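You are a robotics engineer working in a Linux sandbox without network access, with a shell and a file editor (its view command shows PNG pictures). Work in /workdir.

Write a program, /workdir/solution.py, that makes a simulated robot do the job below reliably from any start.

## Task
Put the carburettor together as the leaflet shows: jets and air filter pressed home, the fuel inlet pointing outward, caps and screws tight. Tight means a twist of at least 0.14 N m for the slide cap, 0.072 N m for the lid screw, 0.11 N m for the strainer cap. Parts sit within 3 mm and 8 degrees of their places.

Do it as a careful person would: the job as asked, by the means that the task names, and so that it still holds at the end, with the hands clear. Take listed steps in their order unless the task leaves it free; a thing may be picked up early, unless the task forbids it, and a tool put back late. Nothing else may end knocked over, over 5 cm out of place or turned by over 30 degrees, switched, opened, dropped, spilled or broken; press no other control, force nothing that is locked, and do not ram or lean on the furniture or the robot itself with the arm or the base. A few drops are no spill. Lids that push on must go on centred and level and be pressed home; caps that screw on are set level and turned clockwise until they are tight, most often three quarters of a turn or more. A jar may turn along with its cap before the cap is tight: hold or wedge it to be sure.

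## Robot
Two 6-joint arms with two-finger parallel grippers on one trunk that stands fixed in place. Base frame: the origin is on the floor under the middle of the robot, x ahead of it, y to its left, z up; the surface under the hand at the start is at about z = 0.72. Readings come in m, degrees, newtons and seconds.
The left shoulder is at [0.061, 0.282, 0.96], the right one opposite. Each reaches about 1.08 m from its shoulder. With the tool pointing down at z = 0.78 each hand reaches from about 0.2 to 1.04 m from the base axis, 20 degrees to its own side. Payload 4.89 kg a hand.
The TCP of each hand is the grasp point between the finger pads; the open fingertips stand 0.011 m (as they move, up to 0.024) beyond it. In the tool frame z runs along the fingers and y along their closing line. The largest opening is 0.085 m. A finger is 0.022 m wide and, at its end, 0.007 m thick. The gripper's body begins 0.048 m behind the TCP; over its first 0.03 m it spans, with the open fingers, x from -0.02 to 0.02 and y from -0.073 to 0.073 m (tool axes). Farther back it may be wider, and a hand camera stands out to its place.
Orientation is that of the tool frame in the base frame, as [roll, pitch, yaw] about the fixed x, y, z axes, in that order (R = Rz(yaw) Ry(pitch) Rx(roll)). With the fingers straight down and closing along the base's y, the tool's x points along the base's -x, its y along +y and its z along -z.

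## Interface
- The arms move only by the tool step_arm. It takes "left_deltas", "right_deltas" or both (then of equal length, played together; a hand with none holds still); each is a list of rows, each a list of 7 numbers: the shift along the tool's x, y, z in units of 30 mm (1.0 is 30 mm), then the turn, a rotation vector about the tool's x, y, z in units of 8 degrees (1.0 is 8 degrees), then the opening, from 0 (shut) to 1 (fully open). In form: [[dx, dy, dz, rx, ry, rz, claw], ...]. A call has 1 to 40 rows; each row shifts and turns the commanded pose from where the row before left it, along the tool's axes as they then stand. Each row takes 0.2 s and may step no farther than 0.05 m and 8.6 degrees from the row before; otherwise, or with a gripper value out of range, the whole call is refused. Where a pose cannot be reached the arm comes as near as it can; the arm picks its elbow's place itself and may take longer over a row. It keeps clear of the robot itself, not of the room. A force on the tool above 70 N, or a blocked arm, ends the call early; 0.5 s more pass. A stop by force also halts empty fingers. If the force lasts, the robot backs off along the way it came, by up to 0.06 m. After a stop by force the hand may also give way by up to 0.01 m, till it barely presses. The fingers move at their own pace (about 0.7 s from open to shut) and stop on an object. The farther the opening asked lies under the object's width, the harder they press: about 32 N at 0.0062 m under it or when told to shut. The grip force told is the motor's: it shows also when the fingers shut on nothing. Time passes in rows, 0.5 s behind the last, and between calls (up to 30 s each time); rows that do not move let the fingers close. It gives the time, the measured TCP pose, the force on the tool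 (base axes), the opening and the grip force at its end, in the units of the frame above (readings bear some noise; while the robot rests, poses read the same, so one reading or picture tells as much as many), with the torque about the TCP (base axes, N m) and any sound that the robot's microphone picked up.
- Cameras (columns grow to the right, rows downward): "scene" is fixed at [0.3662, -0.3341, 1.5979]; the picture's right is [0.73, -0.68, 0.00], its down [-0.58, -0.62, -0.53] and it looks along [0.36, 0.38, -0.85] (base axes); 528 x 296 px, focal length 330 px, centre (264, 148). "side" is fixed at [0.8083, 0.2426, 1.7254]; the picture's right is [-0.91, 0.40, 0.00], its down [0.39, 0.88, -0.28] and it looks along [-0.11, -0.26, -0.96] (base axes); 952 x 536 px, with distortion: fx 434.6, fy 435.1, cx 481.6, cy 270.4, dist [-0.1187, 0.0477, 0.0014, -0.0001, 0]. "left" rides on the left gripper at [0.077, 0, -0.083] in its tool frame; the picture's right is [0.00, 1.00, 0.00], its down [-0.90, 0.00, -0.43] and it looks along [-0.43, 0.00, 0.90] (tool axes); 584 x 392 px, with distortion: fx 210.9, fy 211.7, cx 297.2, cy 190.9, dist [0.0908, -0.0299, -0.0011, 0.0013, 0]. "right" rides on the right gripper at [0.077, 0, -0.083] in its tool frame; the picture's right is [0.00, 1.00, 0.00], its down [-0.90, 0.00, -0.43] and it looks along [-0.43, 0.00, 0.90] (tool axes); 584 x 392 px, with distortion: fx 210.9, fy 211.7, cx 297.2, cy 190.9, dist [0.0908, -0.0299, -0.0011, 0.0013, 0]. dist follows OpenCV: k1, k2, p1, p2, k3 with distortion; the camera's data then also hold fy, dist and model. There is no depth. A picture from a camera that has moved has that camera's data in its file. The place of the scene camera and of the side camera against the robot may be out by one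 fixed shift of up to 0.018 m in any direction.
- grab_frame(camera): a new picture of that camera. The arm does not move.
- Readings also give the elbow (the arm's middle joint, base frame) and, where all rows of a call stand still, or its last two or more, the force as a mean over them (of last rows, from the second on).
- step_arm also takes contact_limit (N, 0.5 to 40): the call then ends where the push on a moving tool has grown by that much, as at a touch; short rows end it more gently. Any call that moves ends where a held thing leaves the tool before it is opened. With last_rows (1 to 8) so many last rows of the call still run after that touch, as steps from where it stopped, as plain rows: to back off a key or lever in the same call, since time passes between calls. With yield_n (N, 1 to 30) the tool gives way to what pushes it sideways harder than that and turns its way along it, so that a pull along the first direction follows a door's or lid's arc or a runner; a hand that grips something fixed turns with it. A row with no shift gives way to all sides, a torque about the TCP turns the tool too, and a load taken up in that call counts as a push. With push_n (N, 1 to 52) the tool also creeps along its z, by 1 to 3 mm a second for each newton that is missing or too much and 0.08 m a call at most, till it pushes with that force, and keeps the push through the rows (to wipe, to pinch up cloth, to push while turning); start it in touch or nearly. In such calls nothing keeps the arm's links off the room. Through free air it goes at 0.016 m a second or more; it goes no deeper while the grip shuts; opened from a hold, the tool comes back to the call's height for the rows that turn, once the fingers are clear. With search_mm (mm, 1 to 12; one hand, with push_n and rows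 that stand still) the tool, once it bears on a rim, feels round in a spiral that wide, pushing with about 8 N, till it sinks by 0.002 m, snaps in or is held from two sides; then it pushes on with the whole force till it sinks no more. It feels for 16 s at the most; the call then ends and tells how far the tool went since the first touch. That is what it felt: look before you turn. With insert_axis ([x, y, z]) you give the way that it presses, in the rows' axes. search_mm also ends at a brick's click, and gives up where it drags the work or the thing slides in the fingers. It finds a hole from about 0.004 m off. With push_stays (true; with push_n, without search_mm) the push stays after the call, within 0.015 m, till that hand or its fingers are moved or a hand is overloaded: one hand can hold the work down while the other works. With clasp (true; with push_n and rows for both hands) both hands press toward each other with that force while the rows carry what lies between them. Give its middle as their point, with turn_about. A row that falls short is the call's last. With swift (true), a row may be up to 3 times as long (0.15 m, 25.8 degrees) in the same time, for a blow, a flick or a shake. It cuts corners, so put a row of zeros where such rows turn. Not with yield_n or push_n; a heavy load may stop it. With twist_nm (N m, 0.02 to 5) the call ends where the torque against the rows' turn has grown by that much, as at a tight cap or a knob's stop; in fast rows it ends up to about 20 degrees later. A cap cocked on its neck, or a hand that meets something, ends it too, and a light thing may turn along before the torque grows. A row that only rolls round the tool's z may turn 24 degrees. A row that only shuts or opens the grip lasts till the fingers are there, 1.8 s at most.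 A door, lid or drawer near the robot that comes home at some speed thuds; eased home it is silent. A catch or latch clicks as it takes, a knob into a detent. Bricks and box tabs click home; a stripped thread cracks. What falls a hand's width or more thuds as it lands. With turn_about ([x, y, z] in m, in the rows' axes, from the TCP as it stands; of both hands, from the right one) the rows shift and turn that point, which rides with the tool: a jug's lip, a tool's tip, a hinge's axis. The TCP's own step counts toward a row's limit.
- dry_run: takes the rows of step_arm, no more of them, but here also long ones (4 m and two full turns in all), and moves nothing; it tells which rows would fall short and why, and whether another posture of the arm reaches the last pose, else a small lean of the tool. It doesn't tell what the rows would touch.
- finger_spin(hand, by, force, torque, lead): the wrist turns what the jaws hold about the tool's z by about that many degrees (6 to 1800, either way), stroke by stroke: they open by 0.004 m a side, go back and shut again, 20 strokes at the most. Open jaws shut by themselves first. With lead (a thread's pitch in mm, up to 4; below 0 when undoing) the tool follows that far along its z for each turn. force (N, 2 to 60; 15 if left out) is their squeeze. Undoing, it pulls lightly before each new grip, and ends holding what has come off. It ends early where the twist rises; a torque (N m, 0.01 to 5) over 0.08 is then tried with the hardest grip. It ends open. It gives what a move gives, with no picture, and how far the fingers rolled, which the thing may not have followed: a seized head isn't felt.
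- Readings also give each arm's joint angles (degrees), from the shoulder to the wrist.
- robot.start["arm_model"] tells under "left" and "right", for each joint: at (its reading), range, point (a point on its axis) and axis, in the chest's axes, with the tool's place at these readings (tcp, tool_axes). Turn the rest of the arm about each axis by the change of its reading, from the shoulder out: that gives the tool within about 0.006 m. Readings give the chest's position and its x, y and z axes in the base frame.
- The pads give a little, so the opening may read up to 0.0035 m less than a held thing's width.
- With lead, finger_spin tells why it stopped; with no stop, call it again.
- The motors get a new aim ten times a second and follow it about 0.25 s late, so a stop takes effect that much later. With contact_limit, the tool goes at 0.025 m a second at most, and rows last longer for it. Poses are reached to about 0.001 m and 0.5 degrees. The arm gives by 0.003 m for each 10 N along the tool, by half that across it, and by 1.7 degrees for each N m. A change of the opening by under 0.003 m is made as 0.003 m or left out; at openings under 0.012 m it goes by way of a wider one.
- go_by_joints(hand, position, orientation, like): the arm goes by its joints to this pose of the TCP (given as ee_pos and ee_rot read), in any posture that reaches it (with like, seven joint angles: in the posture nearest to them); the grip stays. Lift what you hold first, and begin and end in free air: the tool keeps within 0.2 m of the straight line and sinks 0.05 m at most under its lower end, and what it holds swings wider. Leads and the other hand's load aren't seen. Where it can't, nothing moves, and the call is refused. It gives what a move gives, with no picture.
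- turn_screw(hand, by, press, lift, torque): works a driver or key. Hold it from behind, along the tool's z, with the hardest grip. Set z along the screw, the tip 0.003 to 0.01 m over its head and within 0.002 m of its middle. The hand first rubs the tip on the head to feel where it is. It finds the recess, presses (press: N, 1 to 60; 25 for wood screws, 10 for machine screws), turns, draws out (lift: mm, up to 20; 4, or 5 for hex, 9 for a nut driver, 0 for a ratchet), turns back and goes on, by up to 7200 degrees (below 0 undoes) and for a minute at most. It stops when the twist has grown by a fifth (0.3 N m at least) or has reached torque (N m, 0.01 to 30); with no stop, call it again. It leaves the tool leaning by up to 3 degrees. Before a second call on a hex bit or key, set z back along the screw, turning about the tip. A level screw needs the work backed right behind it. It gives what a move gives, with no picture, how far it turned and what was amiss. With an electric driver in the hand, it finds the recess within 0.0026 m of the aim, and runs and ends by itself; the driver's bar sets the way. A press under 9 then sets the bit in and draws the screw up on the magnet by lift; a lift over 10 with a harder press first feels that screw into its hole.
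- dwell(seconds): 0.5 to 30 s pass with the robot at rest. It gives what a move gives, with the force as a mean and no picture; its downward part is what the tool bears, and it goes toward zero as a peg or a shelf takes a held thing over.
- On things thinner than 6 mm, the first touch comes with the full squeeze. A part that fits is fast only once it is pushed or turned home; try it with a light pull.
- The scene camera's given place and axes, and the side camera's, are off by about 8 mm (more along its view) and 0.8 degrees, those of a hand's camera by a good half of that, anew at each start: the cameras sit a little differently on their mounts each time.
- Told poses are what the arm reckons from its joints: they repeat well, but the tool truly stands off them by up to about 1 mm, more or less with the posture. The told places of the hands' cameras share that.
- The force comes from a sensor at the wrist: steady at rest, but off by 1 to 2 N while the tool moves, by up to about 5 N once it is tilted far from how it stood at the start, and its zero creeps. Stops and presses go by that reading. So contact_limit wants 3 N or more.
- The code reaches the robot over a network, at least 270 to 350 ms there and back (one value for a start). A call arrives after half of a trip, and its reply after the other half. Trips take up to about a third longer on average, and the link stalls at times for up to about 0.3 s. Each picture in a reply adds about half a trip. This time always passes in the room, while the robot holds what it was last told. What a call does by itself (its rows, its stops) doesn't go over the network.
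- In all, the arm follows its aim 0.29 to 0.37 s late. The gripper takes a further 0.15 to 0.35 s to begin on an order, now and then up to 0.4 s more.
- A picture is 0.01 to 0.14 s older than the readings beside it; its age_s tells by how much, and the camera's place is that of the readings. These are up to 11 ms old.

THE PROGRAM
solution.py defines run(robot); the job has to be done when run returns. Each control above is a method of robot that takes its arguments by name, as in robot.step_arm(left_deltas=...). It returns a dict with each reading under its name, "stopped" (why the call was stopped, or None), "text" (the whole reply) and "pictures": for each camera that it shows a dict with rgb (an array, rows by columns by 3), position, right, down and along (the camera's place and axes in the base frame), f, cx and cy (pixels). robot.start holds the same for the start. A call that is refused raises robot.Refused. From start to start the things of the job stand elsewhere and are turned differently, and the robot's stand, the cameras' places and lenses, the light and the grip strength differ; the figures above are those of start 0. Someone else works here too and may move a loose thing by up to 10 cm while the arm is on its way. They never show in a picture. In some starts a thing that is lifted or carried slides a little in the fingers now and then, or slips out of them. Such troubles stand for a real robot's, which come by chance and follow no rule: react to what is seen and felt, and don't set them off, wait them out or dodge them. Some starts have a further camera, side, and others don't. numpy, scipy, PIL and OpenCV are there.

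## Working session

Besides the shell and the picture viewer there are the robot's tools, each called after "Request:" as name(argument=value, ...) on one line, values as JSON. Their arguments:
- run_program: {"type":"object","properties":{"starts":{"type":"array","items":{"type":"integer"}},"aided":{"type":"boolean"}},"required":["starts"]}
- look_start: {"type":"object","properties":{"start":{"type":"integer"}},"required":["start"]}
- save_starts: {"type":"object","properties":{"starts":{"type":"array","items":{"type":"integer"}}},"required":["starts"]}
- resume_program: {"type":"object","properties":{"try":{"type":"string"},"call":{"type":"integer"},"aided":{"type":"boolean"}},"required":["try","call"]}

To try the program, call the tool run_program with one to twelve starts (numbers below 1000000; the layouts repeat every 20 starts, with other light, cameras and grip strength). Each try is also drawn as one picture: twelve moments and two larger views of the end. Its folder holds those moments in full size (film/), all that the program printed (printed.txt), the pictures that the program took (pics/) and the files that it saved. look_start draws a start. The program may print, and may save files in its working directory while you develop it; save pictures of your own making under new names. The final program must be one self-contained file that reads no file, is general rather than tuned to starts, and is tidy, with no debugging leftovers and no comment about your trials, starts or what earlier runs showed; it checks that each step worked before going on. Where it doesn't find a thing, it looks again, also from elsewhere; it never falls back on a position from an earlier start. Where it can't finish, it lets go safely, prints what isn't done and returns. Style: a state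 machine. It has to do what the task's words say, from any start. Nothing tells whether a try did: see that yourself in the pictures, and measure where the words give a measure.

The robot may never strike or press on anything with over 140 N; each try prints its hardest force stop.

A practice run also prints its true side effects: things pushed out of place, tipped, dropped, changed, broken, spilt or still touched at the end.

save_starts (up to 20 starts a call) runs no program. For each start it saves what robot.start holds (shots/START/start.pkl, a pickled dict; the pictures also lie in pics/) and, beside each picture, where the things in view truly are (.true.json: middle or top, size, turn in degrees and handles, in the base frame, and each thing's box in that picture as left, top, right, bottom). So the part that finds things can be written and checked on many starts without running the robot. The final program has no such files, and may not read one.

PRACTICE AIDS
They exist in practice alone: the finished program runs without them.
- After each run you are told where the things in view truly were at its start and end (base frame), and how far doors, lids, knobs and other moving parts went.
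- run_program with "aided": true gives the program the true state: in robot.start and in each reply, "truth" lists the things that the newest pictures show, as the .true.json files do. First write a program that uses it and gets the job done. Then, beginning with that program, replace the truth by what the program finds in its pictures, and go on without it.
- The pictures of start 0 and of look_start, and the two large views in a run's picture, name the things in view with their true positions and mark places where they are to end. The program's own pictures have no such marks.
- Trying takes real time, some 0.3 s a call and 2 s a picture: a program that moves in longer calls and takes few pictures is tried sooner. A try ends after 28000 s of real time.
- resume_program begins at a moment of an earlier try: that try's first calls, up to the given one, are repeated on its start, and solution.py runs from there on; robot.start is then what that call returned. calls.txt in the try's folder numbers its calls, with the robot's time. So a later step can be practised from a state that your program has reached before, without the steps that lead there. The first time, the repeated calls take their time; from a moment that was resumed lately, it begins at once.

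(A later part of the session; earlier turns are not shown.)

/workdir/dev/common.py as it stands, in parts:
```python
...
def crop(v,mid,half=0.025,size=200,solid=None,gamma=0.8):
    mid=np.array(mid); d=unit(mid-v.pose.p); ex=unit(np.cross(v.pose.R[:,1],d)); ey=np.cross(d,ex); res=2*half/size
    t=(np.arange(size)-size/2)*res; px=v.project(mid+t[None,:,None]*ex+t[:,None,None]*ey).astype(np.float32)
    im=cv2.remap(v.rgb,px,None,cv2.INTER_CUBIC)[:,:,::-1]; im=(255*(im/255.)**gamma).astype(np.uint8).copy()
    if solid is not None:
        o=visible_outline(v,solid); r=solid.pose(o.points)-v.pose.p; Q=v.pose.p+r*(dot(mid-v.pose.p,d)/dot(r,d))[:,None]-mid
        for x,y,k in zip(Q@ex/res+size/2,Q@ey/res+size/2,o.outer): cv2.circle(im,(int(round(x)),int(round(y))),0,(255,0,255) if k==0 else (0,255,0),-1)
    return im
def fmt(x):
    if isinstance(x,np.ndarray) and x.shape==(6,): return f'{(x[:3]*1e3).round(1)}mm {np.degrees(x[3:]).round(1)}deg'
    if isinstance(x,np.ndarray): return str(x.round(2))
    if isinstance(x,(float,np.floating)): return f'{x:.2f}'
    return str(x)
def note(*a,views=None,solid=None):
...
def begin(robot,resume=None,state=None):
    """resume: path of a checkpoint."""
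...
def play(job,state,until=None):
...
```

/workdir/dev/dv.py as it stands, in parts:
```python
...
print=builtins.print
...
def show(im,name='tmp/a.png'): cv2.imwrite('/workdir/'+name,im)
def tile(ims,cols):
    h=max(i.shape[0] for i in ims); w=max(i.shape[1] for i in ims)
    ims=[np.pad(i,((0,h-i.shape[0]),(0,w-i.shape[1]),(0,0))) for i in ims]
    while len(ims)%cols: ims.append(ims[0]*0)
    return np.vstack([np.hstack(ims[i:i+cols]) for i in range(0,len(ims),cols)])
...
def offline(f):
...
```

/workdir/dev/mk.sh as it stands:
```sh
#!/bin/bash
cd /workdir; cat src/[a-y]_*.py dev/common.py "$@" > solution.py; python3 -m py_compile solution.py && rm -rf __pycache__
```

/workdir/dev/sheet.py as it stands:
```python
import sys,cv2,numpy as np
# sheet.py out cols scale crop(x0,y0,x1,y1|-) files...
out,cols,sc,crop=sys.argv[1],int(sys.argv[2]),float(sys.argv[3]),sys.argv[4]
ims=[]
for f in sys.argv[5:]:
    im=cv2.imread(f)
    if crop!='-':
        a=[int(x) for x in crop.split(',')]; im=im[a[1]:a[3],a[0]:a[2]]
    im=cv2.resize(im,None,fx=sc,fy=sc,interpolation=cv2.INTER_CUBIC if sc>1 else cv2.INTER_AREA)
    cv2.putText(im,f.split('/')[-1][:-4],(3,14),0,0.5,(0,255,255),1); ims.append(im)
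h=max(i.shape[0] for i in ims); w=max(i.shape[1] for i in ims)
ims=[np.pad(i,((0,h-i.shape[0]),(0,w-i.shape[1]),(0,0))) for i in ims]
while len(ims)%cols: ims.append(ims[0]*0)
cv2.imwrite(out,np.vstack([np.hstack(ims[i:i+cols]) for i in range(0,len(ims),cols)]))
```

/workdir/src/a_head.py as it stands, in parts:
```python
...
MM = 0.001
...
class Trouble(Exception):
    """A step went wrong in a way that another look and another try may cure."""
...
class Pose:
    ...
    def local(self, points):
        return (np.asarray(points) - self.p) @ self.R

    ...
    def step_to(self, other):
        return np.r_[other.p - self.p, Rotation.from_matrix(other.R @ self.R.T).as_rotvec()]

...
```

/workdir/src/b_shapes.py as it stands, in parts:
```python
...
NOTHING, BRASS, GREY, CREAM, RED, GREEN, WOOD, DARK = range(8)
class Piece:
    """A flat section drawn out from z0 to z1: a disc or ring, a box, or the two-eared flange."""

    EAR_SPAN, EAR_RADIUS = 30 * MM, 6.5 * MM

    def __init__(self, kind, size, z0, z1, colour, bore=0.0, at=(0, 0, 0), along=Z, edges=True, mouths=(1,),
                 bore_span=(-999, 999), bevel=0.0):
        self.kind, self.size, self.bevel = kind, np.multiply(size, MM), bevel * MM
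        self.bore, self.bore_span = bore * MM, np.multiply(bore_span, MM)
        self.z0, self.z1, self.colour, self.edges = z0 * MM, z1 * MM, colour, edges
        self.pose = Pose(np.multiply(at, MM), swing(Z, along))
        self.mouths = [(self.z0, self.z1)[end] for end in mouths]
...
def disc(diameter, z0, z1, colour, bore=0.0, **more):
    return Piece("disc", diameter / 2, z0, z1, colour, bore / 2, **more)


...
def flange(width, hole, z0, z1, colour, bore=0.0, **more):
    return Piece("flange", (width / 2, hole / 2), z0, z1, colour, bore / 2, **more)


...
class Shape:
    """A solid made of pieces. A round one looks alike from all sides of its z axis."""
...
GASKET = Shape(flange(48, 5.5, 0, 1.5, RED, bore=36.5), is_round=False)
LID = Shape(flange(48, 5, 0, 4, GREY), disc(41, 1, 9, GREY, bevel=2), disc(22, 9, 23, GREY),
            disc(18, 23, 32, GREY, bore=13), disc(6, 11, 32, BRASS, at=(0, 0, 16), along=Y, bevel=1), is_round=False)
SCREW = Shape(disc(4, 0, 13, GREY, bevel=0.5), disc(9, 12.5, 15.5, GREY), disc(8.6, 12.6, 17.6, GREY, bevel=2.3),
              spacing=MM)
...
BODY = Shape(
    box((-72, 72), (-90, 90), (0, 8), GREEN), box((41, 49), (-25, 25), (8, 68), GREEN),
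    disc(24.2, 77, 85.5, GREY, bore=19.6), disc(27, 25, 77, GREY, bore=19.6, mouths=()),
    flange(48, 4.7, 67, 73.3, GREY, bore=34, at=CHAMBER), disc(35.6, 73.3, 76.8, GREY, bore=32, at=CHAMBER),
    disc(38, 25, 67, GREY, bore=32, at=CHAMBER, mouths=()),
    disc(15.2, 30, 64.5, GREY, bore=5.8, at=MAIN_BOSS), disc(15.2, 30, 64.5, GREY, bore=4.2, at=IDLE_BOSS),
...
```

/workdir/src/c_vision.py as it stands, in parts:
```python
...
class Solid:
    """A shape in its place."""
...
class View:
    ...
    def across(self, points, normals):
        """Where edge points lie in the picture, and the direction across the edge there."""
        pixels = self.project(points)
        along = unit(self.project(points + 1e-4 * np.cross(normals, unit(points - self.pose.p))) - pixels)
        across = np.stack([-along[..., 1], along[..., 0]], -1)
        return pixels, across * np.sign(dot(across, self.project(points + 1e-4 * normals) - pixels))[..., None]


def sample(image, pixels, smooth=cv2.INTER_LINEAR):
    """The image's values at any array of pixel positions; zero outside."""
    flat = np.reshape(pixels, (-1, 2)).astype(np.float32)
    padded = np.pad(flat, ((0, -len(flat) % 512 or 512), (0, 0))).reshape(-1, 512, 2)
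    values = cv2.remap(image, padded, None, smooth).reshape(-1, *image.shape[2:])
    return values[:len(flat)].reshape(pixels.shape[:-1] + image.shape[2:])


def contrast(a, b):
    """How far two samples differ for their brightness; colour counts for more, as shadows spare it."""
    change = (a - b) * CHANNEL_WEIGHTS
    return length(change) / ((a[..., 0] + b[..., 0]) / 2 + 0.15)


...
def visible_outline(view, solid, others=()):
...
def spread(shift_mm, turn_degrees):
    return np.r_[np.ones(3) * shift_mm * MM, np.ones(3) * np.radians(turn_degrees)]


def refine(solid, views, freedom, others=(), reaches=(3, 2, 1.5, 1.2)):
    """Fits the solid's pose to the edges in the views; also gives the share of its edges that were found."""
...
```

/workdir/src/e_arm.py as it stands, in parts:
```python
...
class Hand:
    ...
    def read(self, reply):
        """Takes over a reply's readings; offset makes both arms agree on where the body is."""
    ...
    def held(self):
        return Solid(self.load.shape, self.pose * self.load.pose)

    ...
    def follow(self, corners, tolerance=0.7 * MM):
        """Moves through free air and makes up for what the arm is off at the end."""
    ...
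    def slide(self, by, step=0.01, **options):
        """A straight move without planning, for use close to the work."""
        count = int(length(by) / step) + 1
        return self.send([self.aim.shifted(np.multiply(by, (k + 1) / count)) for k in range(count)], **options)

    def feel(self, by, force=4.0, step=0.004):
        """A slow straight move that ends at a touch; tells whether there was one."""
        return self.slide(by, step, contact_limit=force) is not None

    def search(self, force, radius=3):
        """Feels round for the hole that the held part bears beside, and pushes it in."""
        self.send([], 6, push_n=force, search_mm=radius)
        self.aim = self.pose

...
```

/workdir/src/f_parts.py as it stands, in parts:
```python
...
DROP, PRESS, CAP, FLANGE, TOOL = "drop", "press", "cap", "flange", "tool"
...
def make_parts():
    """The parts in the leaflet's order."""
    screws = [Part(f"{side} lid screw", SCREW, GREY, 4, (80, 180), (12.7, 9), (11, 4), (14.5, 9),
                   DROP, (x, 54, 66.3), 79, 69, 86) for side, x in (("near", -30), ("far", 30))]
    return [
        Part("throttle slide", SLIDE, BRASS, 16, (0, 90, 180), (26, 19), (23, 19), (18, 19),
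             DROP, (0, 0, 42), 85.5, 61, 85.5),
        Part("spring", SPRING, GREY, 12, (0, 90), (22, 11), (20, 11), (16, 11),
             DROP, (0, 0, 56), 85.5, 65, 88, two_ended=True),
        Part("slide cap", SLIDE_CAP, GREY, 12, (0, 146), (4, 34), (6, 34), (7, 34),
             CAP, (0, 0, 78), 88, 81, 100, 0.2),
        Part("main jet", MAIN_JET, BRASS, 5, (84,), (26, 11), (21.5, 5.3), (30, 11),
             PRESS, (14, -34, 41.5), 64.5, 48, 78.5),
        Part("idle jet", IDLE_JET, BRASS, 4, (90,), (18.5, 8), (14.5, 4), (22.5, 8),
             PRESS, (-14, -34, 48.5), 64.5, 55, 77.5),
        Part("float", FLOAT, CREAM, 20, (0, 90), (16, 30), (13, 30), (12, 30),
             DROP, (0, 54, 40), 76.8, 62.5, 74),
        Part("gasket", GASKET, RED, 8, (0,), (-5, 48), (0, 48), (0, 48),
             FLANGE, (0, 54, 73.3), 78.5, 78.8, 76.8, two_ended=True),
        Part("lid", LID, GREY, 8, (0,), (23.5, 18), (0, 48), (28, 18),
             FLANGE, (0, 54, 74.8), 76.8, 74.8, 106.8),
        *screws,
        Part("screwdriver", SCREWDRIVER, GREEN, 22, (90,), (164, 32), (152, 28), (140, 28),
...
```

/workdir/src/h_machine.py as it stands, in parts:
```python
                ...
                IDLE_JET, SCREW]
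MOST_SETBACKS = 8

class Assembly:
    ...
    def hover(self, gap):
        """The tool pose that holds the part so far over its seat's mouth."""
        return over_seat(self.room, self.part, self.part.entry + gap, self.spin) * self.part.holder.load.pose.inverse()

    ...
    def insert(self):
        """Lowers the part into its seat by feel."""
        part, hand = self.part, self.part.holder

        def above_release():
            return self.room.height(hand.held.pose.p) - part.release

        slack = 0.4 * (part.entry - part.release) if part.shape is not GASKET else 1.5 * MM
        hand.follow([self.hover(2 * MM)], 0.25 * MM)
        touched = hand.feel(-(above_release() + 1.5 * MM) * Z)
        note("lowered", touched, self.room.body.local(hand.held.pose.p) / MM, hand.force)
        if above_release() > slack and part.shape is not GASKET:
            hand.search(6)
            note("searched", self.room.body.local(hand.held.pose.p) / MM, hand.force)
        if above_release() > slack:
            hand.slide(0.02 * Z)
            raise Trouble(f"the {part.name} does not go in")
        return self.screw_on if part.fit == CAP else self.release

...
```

```bash
cd /workdir && d=$(ls -d runs/* | tail -1); cat $d/log.txt | cut -c1-260; python3 dev/sheet.py tmp/a.png 2 1 - $d/n*.png
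```

```text
442 carry idle jet  t=0 real=0
442 hand_over idle jet  t=0 real=0
   448: passing 2 0.85 [-0.3 -0.4 -0.2]mm [ 0.  -0.3  0.3]deg  | err [-0.5  1.6 -0.5] tilt 45/44
   454: taker False [-0.26 -0.18  0.23] 
459 align idle jet  t=1052 real=17
   466: held 2 0.87 [-0.7 -0.6 -1.3]mm [-0.1 -1.1 -0. ]deg  | err [-0.7  0.6 -0.8] tilt 1/1
467 insert idle jet  t=1081 real=29
   472: lowered False [-13.81 -33.46  53.34] [-0.2  0.2  0.6] 
472 release idle jet  t=1090 real=32
474 press_home idle jet  t=1093 real=33
      [478 step_arm] heard: snap
   478: press 1.89 0.79 [-0.5  0.5  2.4] .0, 0.0], [0.0, 0.0, 1.0]]
heard: snap
stopped in row 11 (left hand): the force on the tool changed by as much as was asked; the commanded pose now lies on the row's line, as far along as the tool got 
   TRUE idle jet [-13.9 -34.4  65.4] -166.0 0 [50. 79.]
480 choose idle jet  t=1104 real=39
480 locate lid  t=1104 real=39
   487: locate 3 0.28 0.49 1.36  | err [-0.4 -0.  -0.1] tilt 0/0
487 pick lid  t=1123 real=50
   487: grip left ready 30.00 0.00 0.04 False 
   491: pre-grasp 0.65 0.89 
   492: approach False 0.31 
495 carry lid  t=1148 real=57
495 align lid  t=1148 real=57
   503: held 2 0.57 [-3.1  1.4  0.1]mm [-1.  -0.7 -1. ]deg  | err [-1.5 -0.1  0.1] tilt 1/1
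505 insert lid  t=1188 real=76
   510: lowered True [ 0.96 53.82 77.88] [-0.2  0.  -0.3] 
      [511 step_arm] the left tool went since the first touch: [-0.0025, -0.0003, -0.0014] | stopped in row 6 (left hand): it sank and bears again, or is held from two sides; the commanded pose is now the measured one
   511: searched [-1.07 54.12 76.07] [0.6 1.4 0.3] 
insert: the lid does not go in
512 recover lid  t=1206 real=90
514 carry lid  t=1208 real=92
514 align lid  t=1208 real=92
   521: held 2 0.60 [ 0.3 -0.5  1.2]mm [-0.  -0.8 -0.7]deg  | err [-0.9  0.4  0.5] tilt 1/0
522 insert lid  t=1237 real=118
   525: lowered True [-0.17 54.37 77.01] [-1.  -0.3  0.9] 
      [526 step_arm] the left tool went since the first touch: [0.0007, 0.0016, 0.0007] | stopped in row 6 (left hand): it sank and bears again, or is held from two sides; the commanded pose is now the measured one
   526: searched [-0.37 55.74 77.66] [ 0.1 -1.3  0.2] 
insert: the lid does not go in
527 recover lid  t=1254 real=140
529 carry lid  t=1256 real=142
529 align lid  t=1256 real=142
   537: held 2 0.50 [ 0.6 -2.2  0.9]mm [-2.5 -2.2 -1.2]deg  | err [-1.8 -1.1  1.3] tilt 3/2
539 insert lid  t=1289 real=175
   544: lowered True [-0.73 54.03 78.09] [-0.5 -1.1 -0.2] 
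      [545 step_arm] the left tool went since the first touch: [-0.0009, 0.0004, -0.0005] | stopped in row 6 (left hand): it sank and bears again, or is held from two sides; the commanded pose is now the measured one
   545: searched [-1.8  53.9  77.22] [-0.2 -0.2  0.4] 
insert: the lid does not go in
546 recover lid  t=1310 real=204
548 carry lid  t=1312 real=206
548 align lid  t=1312 real=206
   553: held 2 0.59 [ 0.6  0.8 -0.1]mm [-0.2 -1.   2.4]deg  | err [-1.3  0.2  1. ] tilt 1/1
554 insert lid  t=1338 real=240
   559: lowered True [ 1.36 53.8  80.41] [ 0.1 -0.6  0.8] 
      [560 step_arm] the left tool went since the first touch: [-0.0041, -0.0002, -0.0031] | stopped in row 6 (left hand): it sank and bears again, or is held from two sides; the commanded pose is now the measured one
   560: searched [-1.57 54.23 77.14] [0.6 0.6 0.4] 
insert: the lid does not go in
561 recover lid  t=1356 real=265
563 carry lid  t=1359 real=268
563 align lid  t=1359 real=268
   568: held 2 0.60 [ 0.1  0.2 -0.3]mm [0.3 0.4 0.7]deg  | err [-1.   0.5  0.9] tilt 0/1
569 insert lid  t=1386 real=300
   574: lowered True [ 0.22 53.8  78.26] [-0.6 -0.7  1.1] 
      [575 step_arm] the left tool went since the first touch: [-0.0023, 0.0006, -0.0011] | stopped in row 6 (left hand): it sank and bears again, or is held from two sides; the commanded pose is now the measured one
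   575: searched [-1.67 54.35 76.59] [ 0.9 -0.4  1.4] 
insert: the lid does not go in
576 recover lid  t=1401 real=320
578 carry lid  t=1404 real=322
578 align lid  t=1404 real=322
   583: held 2 0.58 [ 0.3 -0.  -0.6]mm [-0.1  0.1  0.4]deg  | err [-1.6  0.2  0.2] tilt 0/1
584 insert lid  t=1430 real=349
   589: lowered True [-0.37 54.46 76.72] [-0.9 -0.2 -0.1] 
      [590 step_arm] the left tool went since the first touch: [-0.0014, 0.0003, -0.0001] | stopped in row 6 (left hand): it sank and bears again, or is held from two sides; the commanded pose is now the measured one
   590: searched [-1.48 54.48 75.97] [ 1.3 -0.2  0. ] 
insert: the lid does not go in
591 recover lid  t=1445 real=369
593 carry lid  t=1448 real=371
593 align lid  t=1448 real=371
   598: held 2 0.61 [-0.1 -0.2 -0.1]mm [-0.6 -0.5  0.1]deg  | err [-1.7 -0.1  0.9] tilt 1/1
599 insert lid  t=1474 real=399
   604: lowered True [-0.39 54.48 77.17] [-0.8  0.2 -0.8] 
      [605 step_arm] the left tool went since the first touch: [-0.0017, 0.0001, -0.0006] | stopped in row 6 (left hand): it sank and bears again, or is held from two sides; the commanded pose is now the measured one
   605: searched [-1.68 54.29 76.1 ] [ 1.  -0.3  0.5] 
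insert: the lid does not go in
606 recover lid  t=1490 real=423
608 carry lid  t=1493 real=425
608 align lid  t=1493 real=425
   613: held 2 0.62 [ 0.5 -0.3  0.4]mm [-0.5 -0.4  0.4]deg  | err [-1.5 -0.1  0.7] tilt 1/0
614 insert lid  t=1518 real=453
   619: lowered True [-0.18 54.06 77.32] [-1.1  0.5  0.1] 
      [620 step_arm] the left tool went since the first touch: [-0.0013, 0.0007, -0.0002] | stopped in row 6 (left hand): it sank and bears again, or is held from two sides; the commanded pose is now the measured one
   620: searched [-1.13 54.63 76.66] [ 0.9 -0.2  0.7] 
insert: the lid does not go in
621 recover lid  t=1533 real=473
623 carry lid  t=1536 real=474
623 align lid  t=1536 real=474
   628: held 2 0.58 [ 0.1  0.  -0.8]mm [-0.1 -0.5 -0.1]deg  | err [-1.3  0.2  0.4] tilt 1/0
629 insert lid  t=1562 real=504
   634: lowered True [-0.39 54.18 76.37] [-1.7  0.5 -0.4] 
      [635 step_arm] the left tool went since the first touch: [-0.0007, 0.0, -0.0003] | stopped in row 6 (left hand): it sank and bears again, or is held from two sides; the commanded pose is now the measured one
   635: searched [-0.69 54.1  76.02] [-0.8 -0.2  0.8] 
insert: the lid does not go in
636 recover lid  t=1581 real=532
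638 finish lid  t=1584 real=534
END 638 None real=534
```

View /workdir/tmp/a.png

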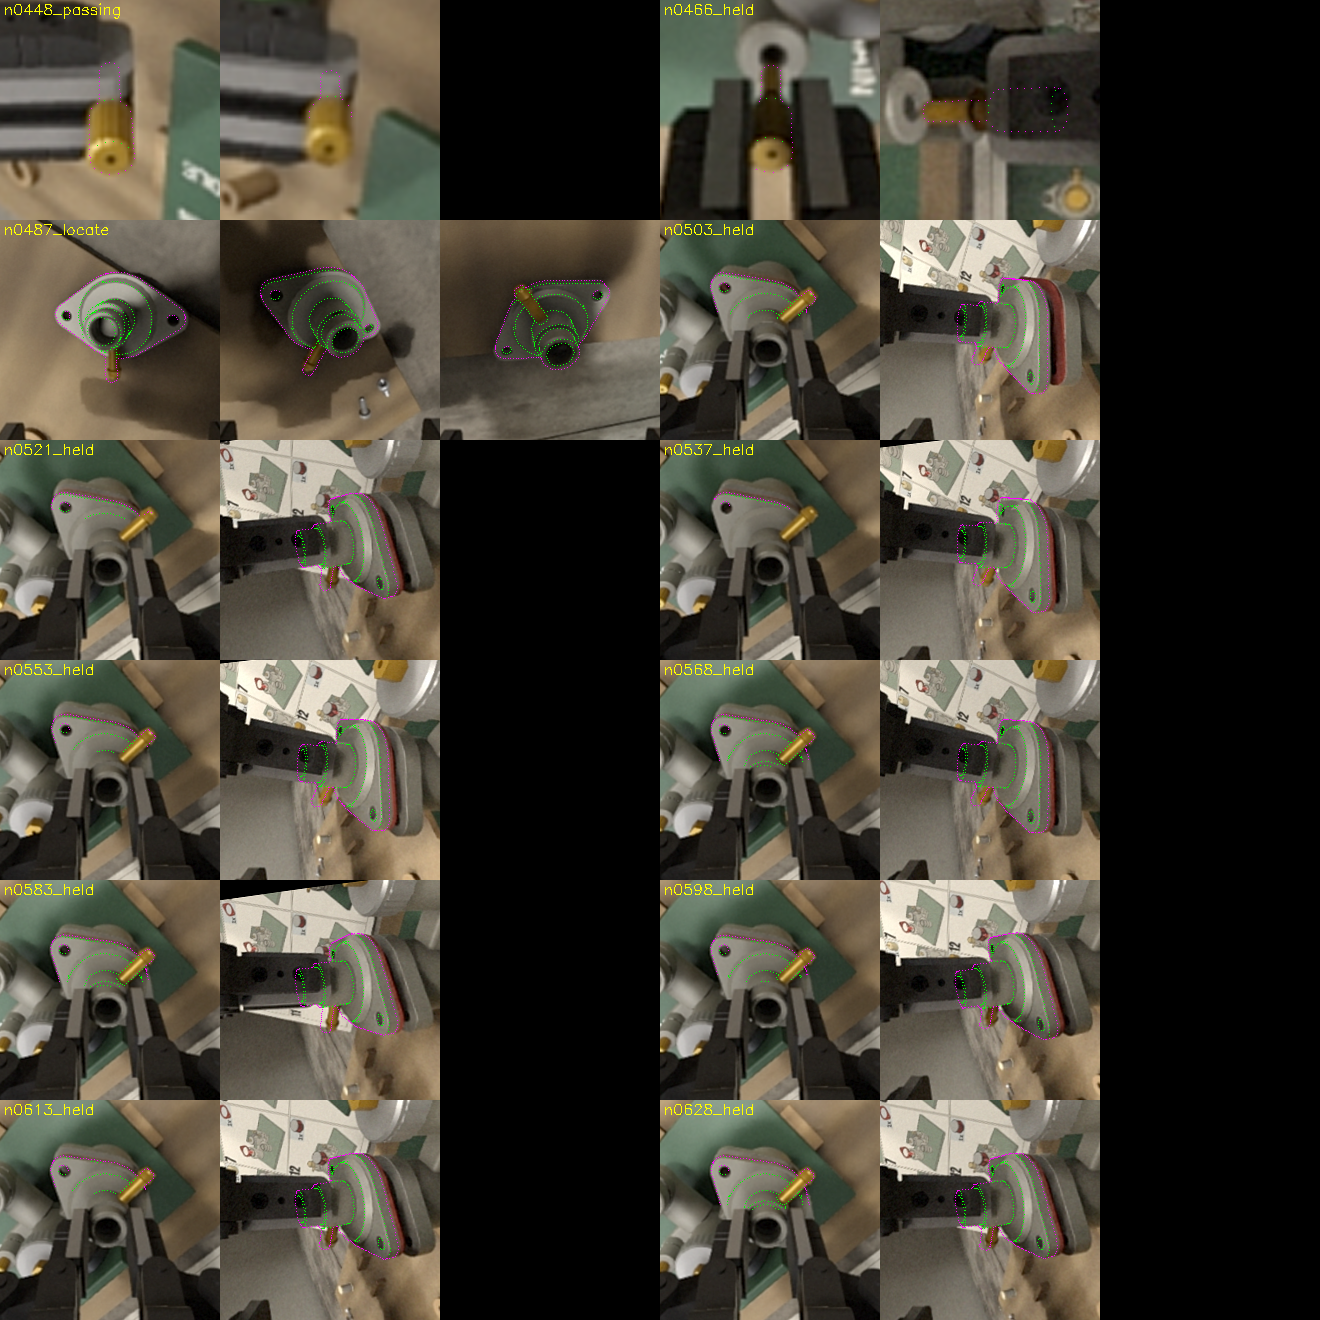

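```bash
cd /workdir && cat > tmp/t.py <<'EOF'
exec(open('/workdir/dev/dv.py').read())
ims=[]
for f in ('025_start7/n0503_held','025_start7/n0521_held','025_start7/n0466_held','020_start7/n0409_held'):
    job,views,seen=offline(f); room=job.room; h=job.part.holder
    print(f)
    for v,hh in zip(views,(h,h.other)):
        raw=v.told*hh.mount
        print('  reg',fmt(raw.step_to(v.pose)),room.body.local(v.pose.p).round(3))
        if '025_start7/n05' in f:
            ims.append(crop(v,seen.middle-0.015*Z,0.05,480,None)); ims.append(crop(v,room.body((0,0,0.05)),0.11,480,Solid(BODY,room.body)))
show(tile(ims,4))
EOF
python3 tmp/t.py
```

```text
025_start7/n0503_held
  reg [-0.5  0.5  0.7]mm [0.  0.  0.1]deg [-0.057  0.111  0.221]
  reg [ 0.2 -0.  -1. ]mm [ 0. -0. -0.]deg [-0.083 -0.024  0.141]
025_start7/n0521_held
  reg [-0.5  0.2  1. ]mm [0.  0.1 0. ]deg [-0.053  0.105  0.223]
  reg [-0.3 -0.2  0.2]mm [-0.  0. -0.]deg [-0.095 -0.029  0.144]
025_start7/n0466_held
  reg [ 0.1 -0.2 -0.3]mm [-0.   0.1 -0. ]deg [-0.015  0.045  0.203]
  reg [ 0.2  0.2 -0.4]mm [ 0.   0.  -0.1]deg [-0.132 -0.039  0.145]
020_start7/n0409_held
  reg [-0.  -0.2 -0.2]mm [0.  0.1 0. ]deg [-0.042  0.021  0.211]
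  reg [-0.  -0.2 -0.3]mm [0.1 0.2 0.1]deg [-0.075 -0.12   0.14 ]
```

View /workdir/tmp/a.png

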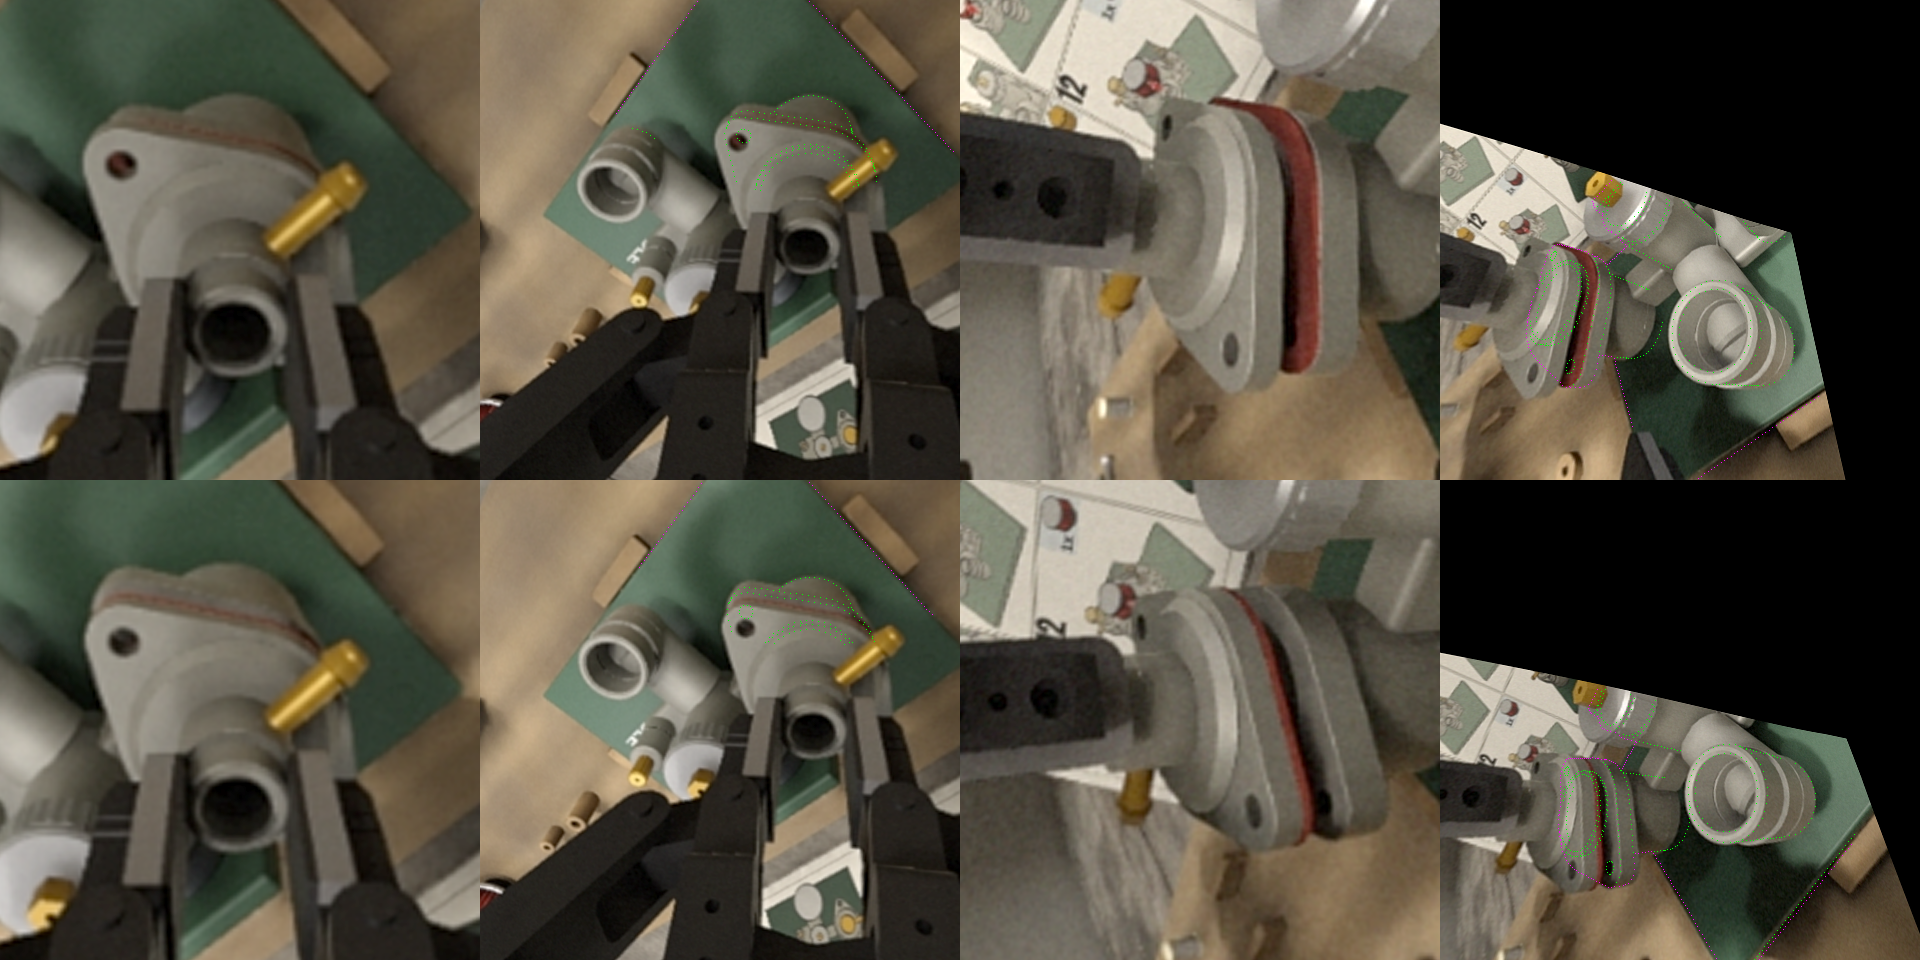

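```bash
cd /workdir && cat > dev/fitshape.py <<'EOF'
# coordinate search over shape parameters; sets=[(views,pose,screens)]
def edge_score(solid,views,screens):
    tot=n=0
    for v in views:
        o=visible_outline(v,solid,screens); px,ac=v.across(solid.pose(o.points),o.normals@solid.pose.R.T)
        c=contrast(sample(v.soft,px+0.6*ac,cv2.INTER_CUBIC),sample(v.soft,px-0.6*ac,cv2.INTER_CUBIC))
        tot+=np.sum(c/(c+0.15)); n+=len(c)
    return tot,n
def fit_shape(make,P,sets,free,steps=(0.6,0.3),freedom=None):
    freedom=spread(1,1) if freedom is None else freedom
    def total(P,poses):
        sh=make(**P); r=[edge_score(Solid(sh,p),v,s) for (v,_,s),p in zip(sets,poses)]
        return sum(a for a,b in r)-0.25*sum(b for a,b in r)
    poses=[p for _,p,_ in sets]
    for st in steps:
        sh=make(**P); fits=[refine(Solid(sh,p),v,freedom,s,(2,1.5,1.2,1.2)) for (v,_,s),p in zip(sets,poses)]; poses=[f[0].pose for f in fits]
        best=total(P,poses); print('share',[round(f[1],2) for f in fits],round(best,1),flush=True)
        for k in free:
            for d in (st,-st):
                moved=False
                while True:
                    Q=dict(P); Q[k]=round(P[k]+d,2); t=total(Q,poses)
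                    if t>best: P,best,moved=Q,t,True
                    else: break
                if moved: break
        print(P,round(best,1),flush=True)
    return P,poses
EOF
cat > tmp/t.py <<'EOF'
exec(open('/workdir/dev/dv.py').read())
ims=[]
for f in ('025_start7/n0487_locate','025_start7/n0503_held'):
    job,views,seen=offline(f); room=job.room
    for v in views: ims.append(crop(v,seen.middle-0.004*Z,0.042,600,seen,0.65))
show(tile(ims,3))
EOF
python3 tmp/t.py
```

```text
(no output)
```

View /workdir/tmp/a.png

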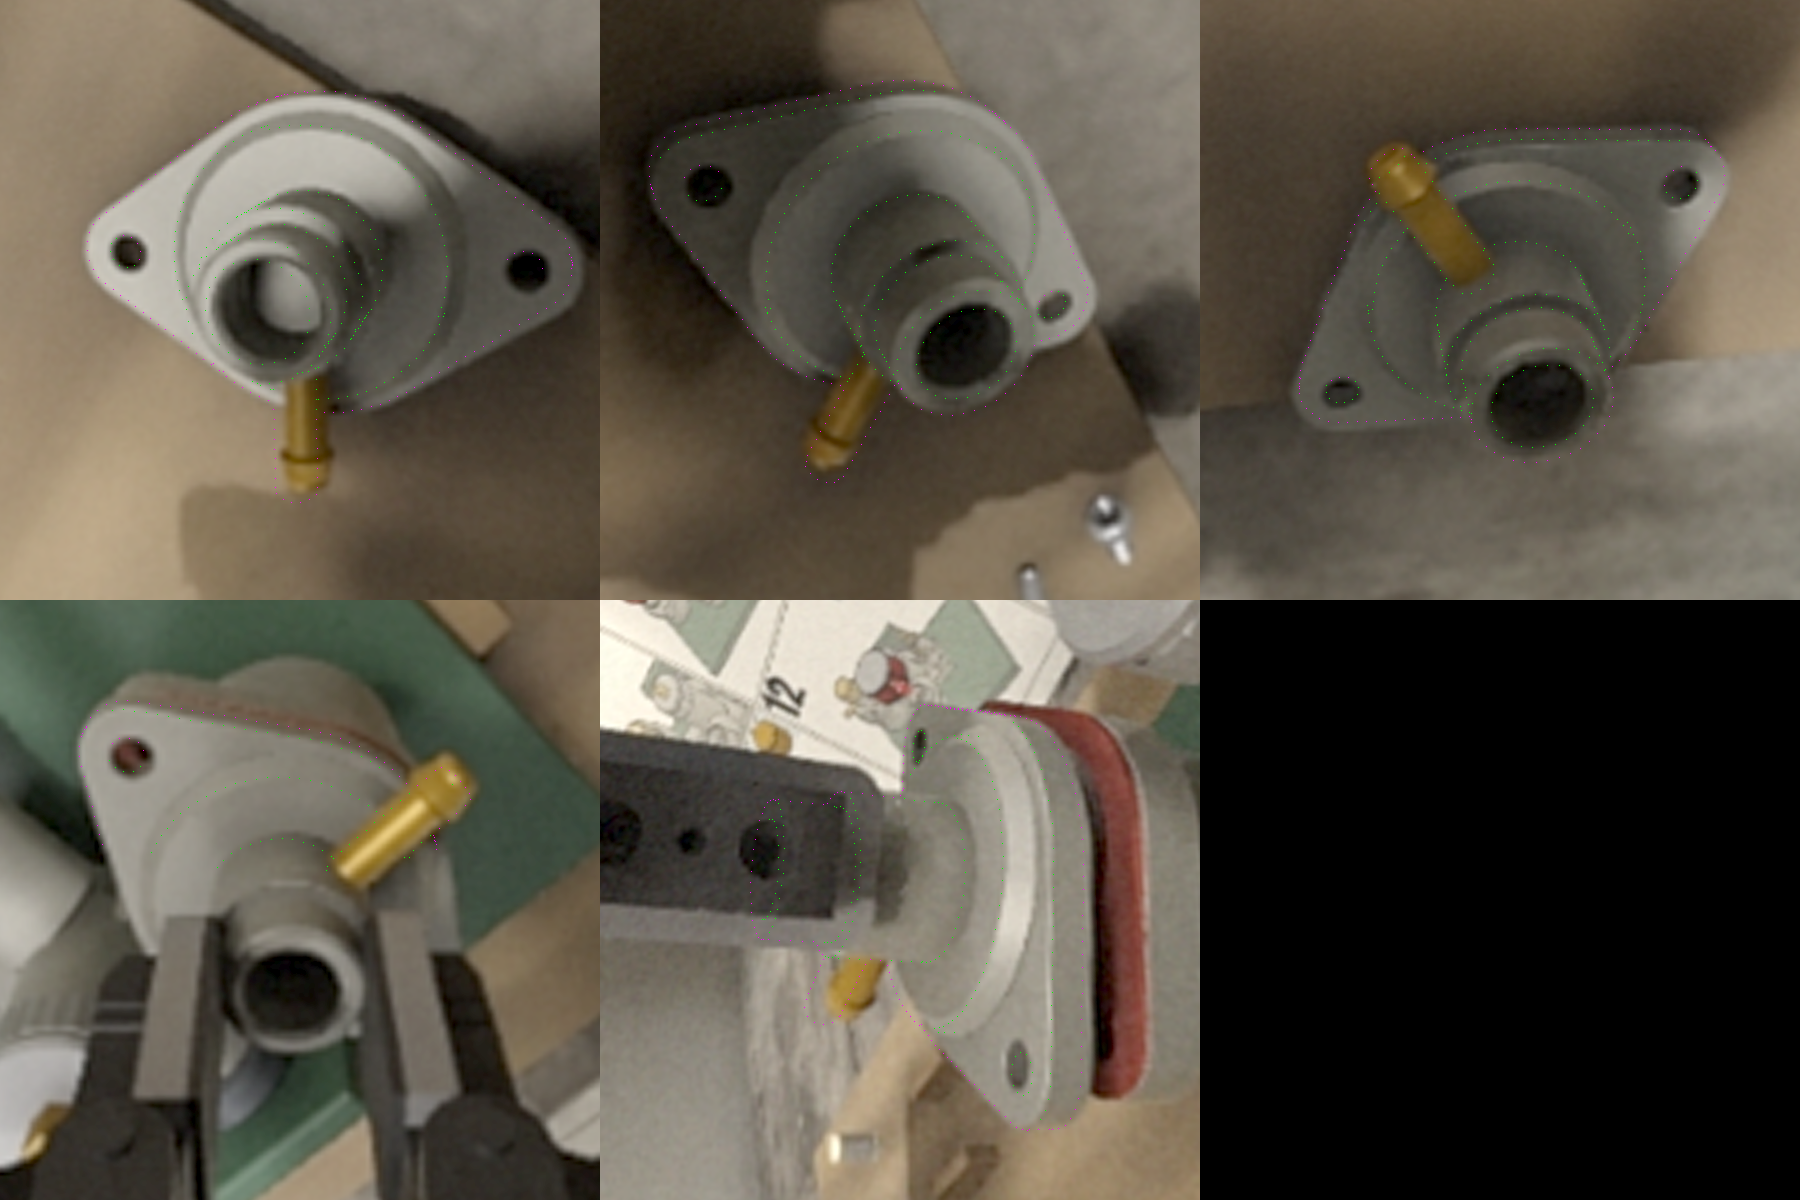

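```bash
cd /workdir && cat > tmp/t.py <<'EOF'
exec(open('/workdir/dev/dv.py').read()); exec(open('/workdir/dev/fitshape.py').read())
sets=[]
for f in ('025_start7/n0487_locate','025_start7/n0503_held','025_start7/n0583_held'):
    job,views,seen=offline(f); sets.append((views,seen.pose,[job.part.holder.fingers] if job.part.holder else []))
def make(ear,W,hole,t,D,h,bev,D2,h2,D3,bore,di,zi,L,db):
    Piece.EAR_RADIUS=ear*MM
    return Shape(flange(W, hole, 0, t, GREY), disc(D, 1, h, GREY, bevel=bev), disc(D2, h, h2, GREY),
            disc(D3, h2, 32, GREY, bore=bore), disc(di, 11, L-6, BRASS, at=(0, 0, zi), along=Y), disc(db, L-6, L, BRASS, at=(0, 0, zi), along=Y, bevel=1), is_round=False,spacing=2*MM)
P=dict(ear=7,W=48,hole=5,t=5,D=41,h=9,bev=2,D2=22,h2=23,D3=18,bore=13,di=5.6,zi=13,L=32,db=7)
P,poses=fit_shape(make,P,sets,list(P),(0.6,0.4,0.2))
sh=make(**P)
for (v,p0,s),p in zip(sets,poses): print(fmt(p0.step_to(p)))
show(tile([crop(v,p(sh.middle),0.042,400,Solid(sh,p),0.65) for (vs,_,s),p in zip(sets,poses) for v in vs],4))
EOF
time python3 tmp/t.py
```

```text
share [np.float64(0.59), np.float64(0.63), np.float64(0.64)] 548.5
{'ear': 7, 'W': 48, 'hole': 5.6, 't': 5, 'D': 39.2, 'h': 8.4, 'bev': 1.4, 'D2': 22.6, 'h2': 23, 'D3': 18.6, 'bore': 13.6, 'di': 6.8, 'zi': 13, 'L': 32, 'db': 7} 581.5
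share [np.float64(0.72), np.float64(0.72), np.float64(0.74)] 588.1
{'ear': 7.4, 'W': 47.6, 'hole': 5.6, 't': 5, 'D': 38.8, 'h': 8.4, 'bev': 1.0, 'D2': 22.6, 'h2': 23, 'D3': 18.2, 'bore': 13.6, 'di': 6.8, 'zi': 13, 'L': 32, 'db': 7} 601.4
share [np.float64(0.76), np.float64(0.77), np.float64(0.8)] 604.3
{'ear': 7.2, 'W': 47.6, 'hole': 5.6, 't': 5.2, 'D': 39.0, 'h': 8.4, 'bev': 1.0, 'D2': 22.4, 'h2': 22.8, 'D3': 18.2, 'bore': 13.4, 'di': 6.4, 'zi': 13, 'L': 32, 'db': 7} 612.0
[ 0.5  0.3 -0.5]mm [-0.2 -0.1 -0. ]deg
[ 0.9  0.6 -1.3]mm [0.7 0.5 0.7]deg
[ 0.9  0.6 -1.2]mm [0.5 0.5 0.9]deg
real	0m28.225s
user	0m28.185s
sys	0m0.224s
```

```bash
cd /workdir
python3 - <<'EOF'
s=open('/workdir/src/b_shapes.py').read()
s=s.replace("EAR_SPAN, EAR_RADIUS = 30 * MM, 6.5 * MM","EAR_SPAN, EAR_RADIUS = 30 * MM, 7 * MM")
i=s.index("LID = Shape("); j=s.index("SCREW = Shape(")
s=s[:i]+'''LID = Shape(flange(47.6, 5.5, 0, 5, GREY), disc(39, 1, 8.3, GREY, bevel=1), disc(22.4, 8.3, 22.8, GREY),
            disc(18.2, 22.8, 32, GREY, bore=13.4), disc(6.6, 11, 32, BRASS, at=(0, 0, 13), along=Y, bevel=1), is_round=False)
'''+s[j:]
open('/workdir/src/b_shapes.py','w').write(s)
s=open('/workdir/src/f_parts.py').read()
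s=s.replace("PRESS, (14, -34, 41.5), 64.5, 48, 78.5)","PRESS, (14, -34, 41.5), 64.5, 48, 78.4)")
s=s.replace("PRESS, (-14, -34, 48.5), 64.5, 55, 77.5)","PRESS, (-14, -34, 49.5), 64.5, 55, 78.4)")
s=s.replace("DROP, (x, 54, 66.3), 79, 69, 86)","DROP, (x, 54, 67.3), 80, 73, 90)")
open('/workdir/src/f_parts.py','w').write(s)
s=open('/workdir/src/h_machine.py').read()
i=s.index("        slack = 0.4 *"); j=s.index("        return self.screw_on if")
s=s[:i]+'''        slack = 0.5 * (part.entry - part.release) if part.fit != FLANGE else 3 * MM
        hand.follow([self.hover(2 * MM)], 0.25 * MM)
        touched = hand.feel(-(above_release() + 1.5 * MM) * Z)
        note("lowered", touched, self.room.body.local(hand.held.pose.p) / MM, hand.force)
        if part.shape is LID or above_release() > slack and part.shape is not GASKET:
            hand.search(6)
            note("searched", self.room.body.local(hand.held.pose.p) / MM, hand.force)
        if above_release() > slack:
            hand.slide(0.02 * Z)
            raise Trouble(f"the {part.name} does not go in")
'''+s[j:]
s=s.replace("MOST_SETBACKS = 8","MOST_SETBACKS = 2")
open('/workdir/src/h_machine.py','w').write(s)
EOF
cat > dev/e10.py <<'EOF'
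def run(robot): play(*begin(robot,'/workdir/runs/025_start7/c0480.pkl'),until=lambda j,s: 'screw' in j.part.name and s=='insert')
EOF
dev/mk.sh dev/e10.py
```

```text
(no output)
```

Request:
resume_program(try="025_start7", call=480, aided=true)

```text
start 7: the program ran to its end; ended at 1295 s after 72 calls; force stops 0; side effects: cb screw1 is still touched; picture: runs/026_start7/film.png
truly, at the start (base frame, m): throttle slide middle [0.751, -0.034, 0.75], turned 150.0 degrees; slide spring middle [0.739, 0.048, 0.748], turned -102.0 degrees; float middle [0.669, 0.238, 0.749], turned -136.0 degrees; lid gasket middle [0.69, 0.325, 0.745], turned -90.0 degrees; chamber lid middle [0.612, 0.466, 0.748], turned 121.0 degrees; fuel strainer middle [0.721, 0.405, 0.742], turned 147.0 degrees; slide cap middle [0.726, -0.185, 0.743], turned 61.0 degrees; main jet middle [0.619, -0.086, 0.737], turned -62.0 degrees; idle jet middle [0.752, -0.104, 0.736], turned 23.0 degrees; air filter middle [0.64, -0.213, 0.753], turned -15.0 degrees; lid screw middle [0.701, 0.451, 0.735], turned 104.0 degrees; lid screw middle [0.697, 0.473, 0.735], turned 51.0 degrees; strainer cap middle [0.56, 0.25, 0.741], turned -24.0 degrees; carburettor body middle [0.64, 0.1, 0.775], turned -90.0 degrees; carburettor board middle [0.625, 0.1, 0.739], turned -90.0 degrees; leaflet middle [0.881, 0.147, 0.853], turned -90.0 degrees
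truly, at the end (base frame, m): lid gasket middle [0.641, 0.154, 0.807], turned -90.0 degrees; chamber lid middle [0.641, 0.158, 0.823], turned -90.0 degrees; fuel strainer middle [0.721, 0.405, 0.742], turned 147.0 degrees; slide cap middle [0.64, 0.1, 0.821], turned 64.0 degrees; main jet middle [0.654, 0.066, 0.793], turned -161.0 degrees; idle jet middle [0.626, 0.066, 0.797], turned -166.0 degrees; air filter middle [0.64, -0.213, 0.753], turned -15.0 degrees; lid screw middle [0.701, 0.451, 0.735], turned 104.0 degrees; lid screw middle [0.499, 0.049, 0.862], turned 84.0 degrees; strainer cap middle [0.56, 0.25, 0.741], turned -24.0 degrees; carburettor body middle [0.64, 0.1, 0.775], turned -90.0 degrees; carburettor board middle [0.625, 0.1, 0.739], turned -90.0 degrees; cross screwdriver middle [0.53, -0.135, 0.747], turned -90.0 degrees; leaflet middle [0.881, 0.147, 0.853], turned -90.0 degrees; old engine middle [0.636, -0.656, 0.852], turned -90.0 degrees
```

```bash
cd /workdir && d=$(ls -d runs/* | tail -1); cat $d/log.txt | cut -c1-260; python3 dev/sheet.py tmp/a.png 2 1 - $d/n*.png
```

```text
480 choose idle jet  t=0 real=0
480 locate lid  t=0 real=0
   488: locate 3 0.36 0.70 0.19  | err [ 0.   0.2 -0.6] tilt 0/0
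488 pick lid  t=1125 real=11
   488: grip left ready 30.00 0.00 0.08 False 
   492: pre-grasp 0.75 0.48 
   493: approach False -0.02 
496 carry lid  t=1150 real=21
496 align lid  t=1150 real=21
   505: held 2 0.76 [-2.2  1.4 -1.5]mm [-0.1 -0.3 -0.5]deg  | err [-0.6  0.5 -1.3] tilt 0/0
506 insert lid  t=1189 real=38
   511: lowered False [-0.21 54.56 74.06] [ 0.3 -0.4  2.7] 
      [512 step_arm] the left tool went since the first touch: [0.0008, -0.0002, -0.0001] | stopped in row 6 (left hand): it sank and bears again, or is held from two sides; the commanded pose is now the measured one
   512: searched [ 0.35 54.14 73.77] [-1.2  0.2  1.3] 
512 release lid  t=1204 real=50
514 press_home lid  t=1207 real=52
   517: press -0.41 -0.41 [0.  0.  1.7] 0.0], [0.0, 1.0, 0.0], [0.0, 0.0, 1.0]]
stopped in row 6 (left hand): the force on the tool changed by as much as was asked; the commanded pose now lies on the row's line, as far along as the tool got 
   TRUE chamber lid [ 1.1 57.6 91.4] -90.0 0 [ 75. 107.]
519 choose lid  t=1215 real=56
519 locate near lid screw  t=1215 real=56
   526: locate 3 0.29 0.62 0.18  | err [-1.2  0.7 -0.2] tilt 80/80
526 pick near lid screw  t=1235 real=63
   526: grip left passing 9.00 1.03 0.00 True 
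   532: pre-grasp 0.83 0.75 
   533: approach True -0.87 
537 carry near lid screw  t=1258 real=71
537 hand_over near lid screw  t=1258 real=71
   545: passing 2 0.76 [-0.3  2.4 -0.1]mm [-2.   0.1  0.1]deg  | err [1.  0.7 0. ] tilt 38/39
hand_over: the near lid screw has slid too far into the fingers
545 recover near lid screw  t=1282 real=81
547 carry near lid screw  t=1286 real=82
547 hand_over near lid screw  t=1286 real=82
hand_over: the hands cannot meet
548 recover near lid screw  t=1290 real=84
550 carry near lid screw  t=1293 real=85
550 hand_over near lid screw  t=1293 real=85
hand_over: the hands cannot meet
550 recover near lid screw  t=1293 real=85
552 finish near lid screw  t=1295 real=86
END 552 None real=86
```

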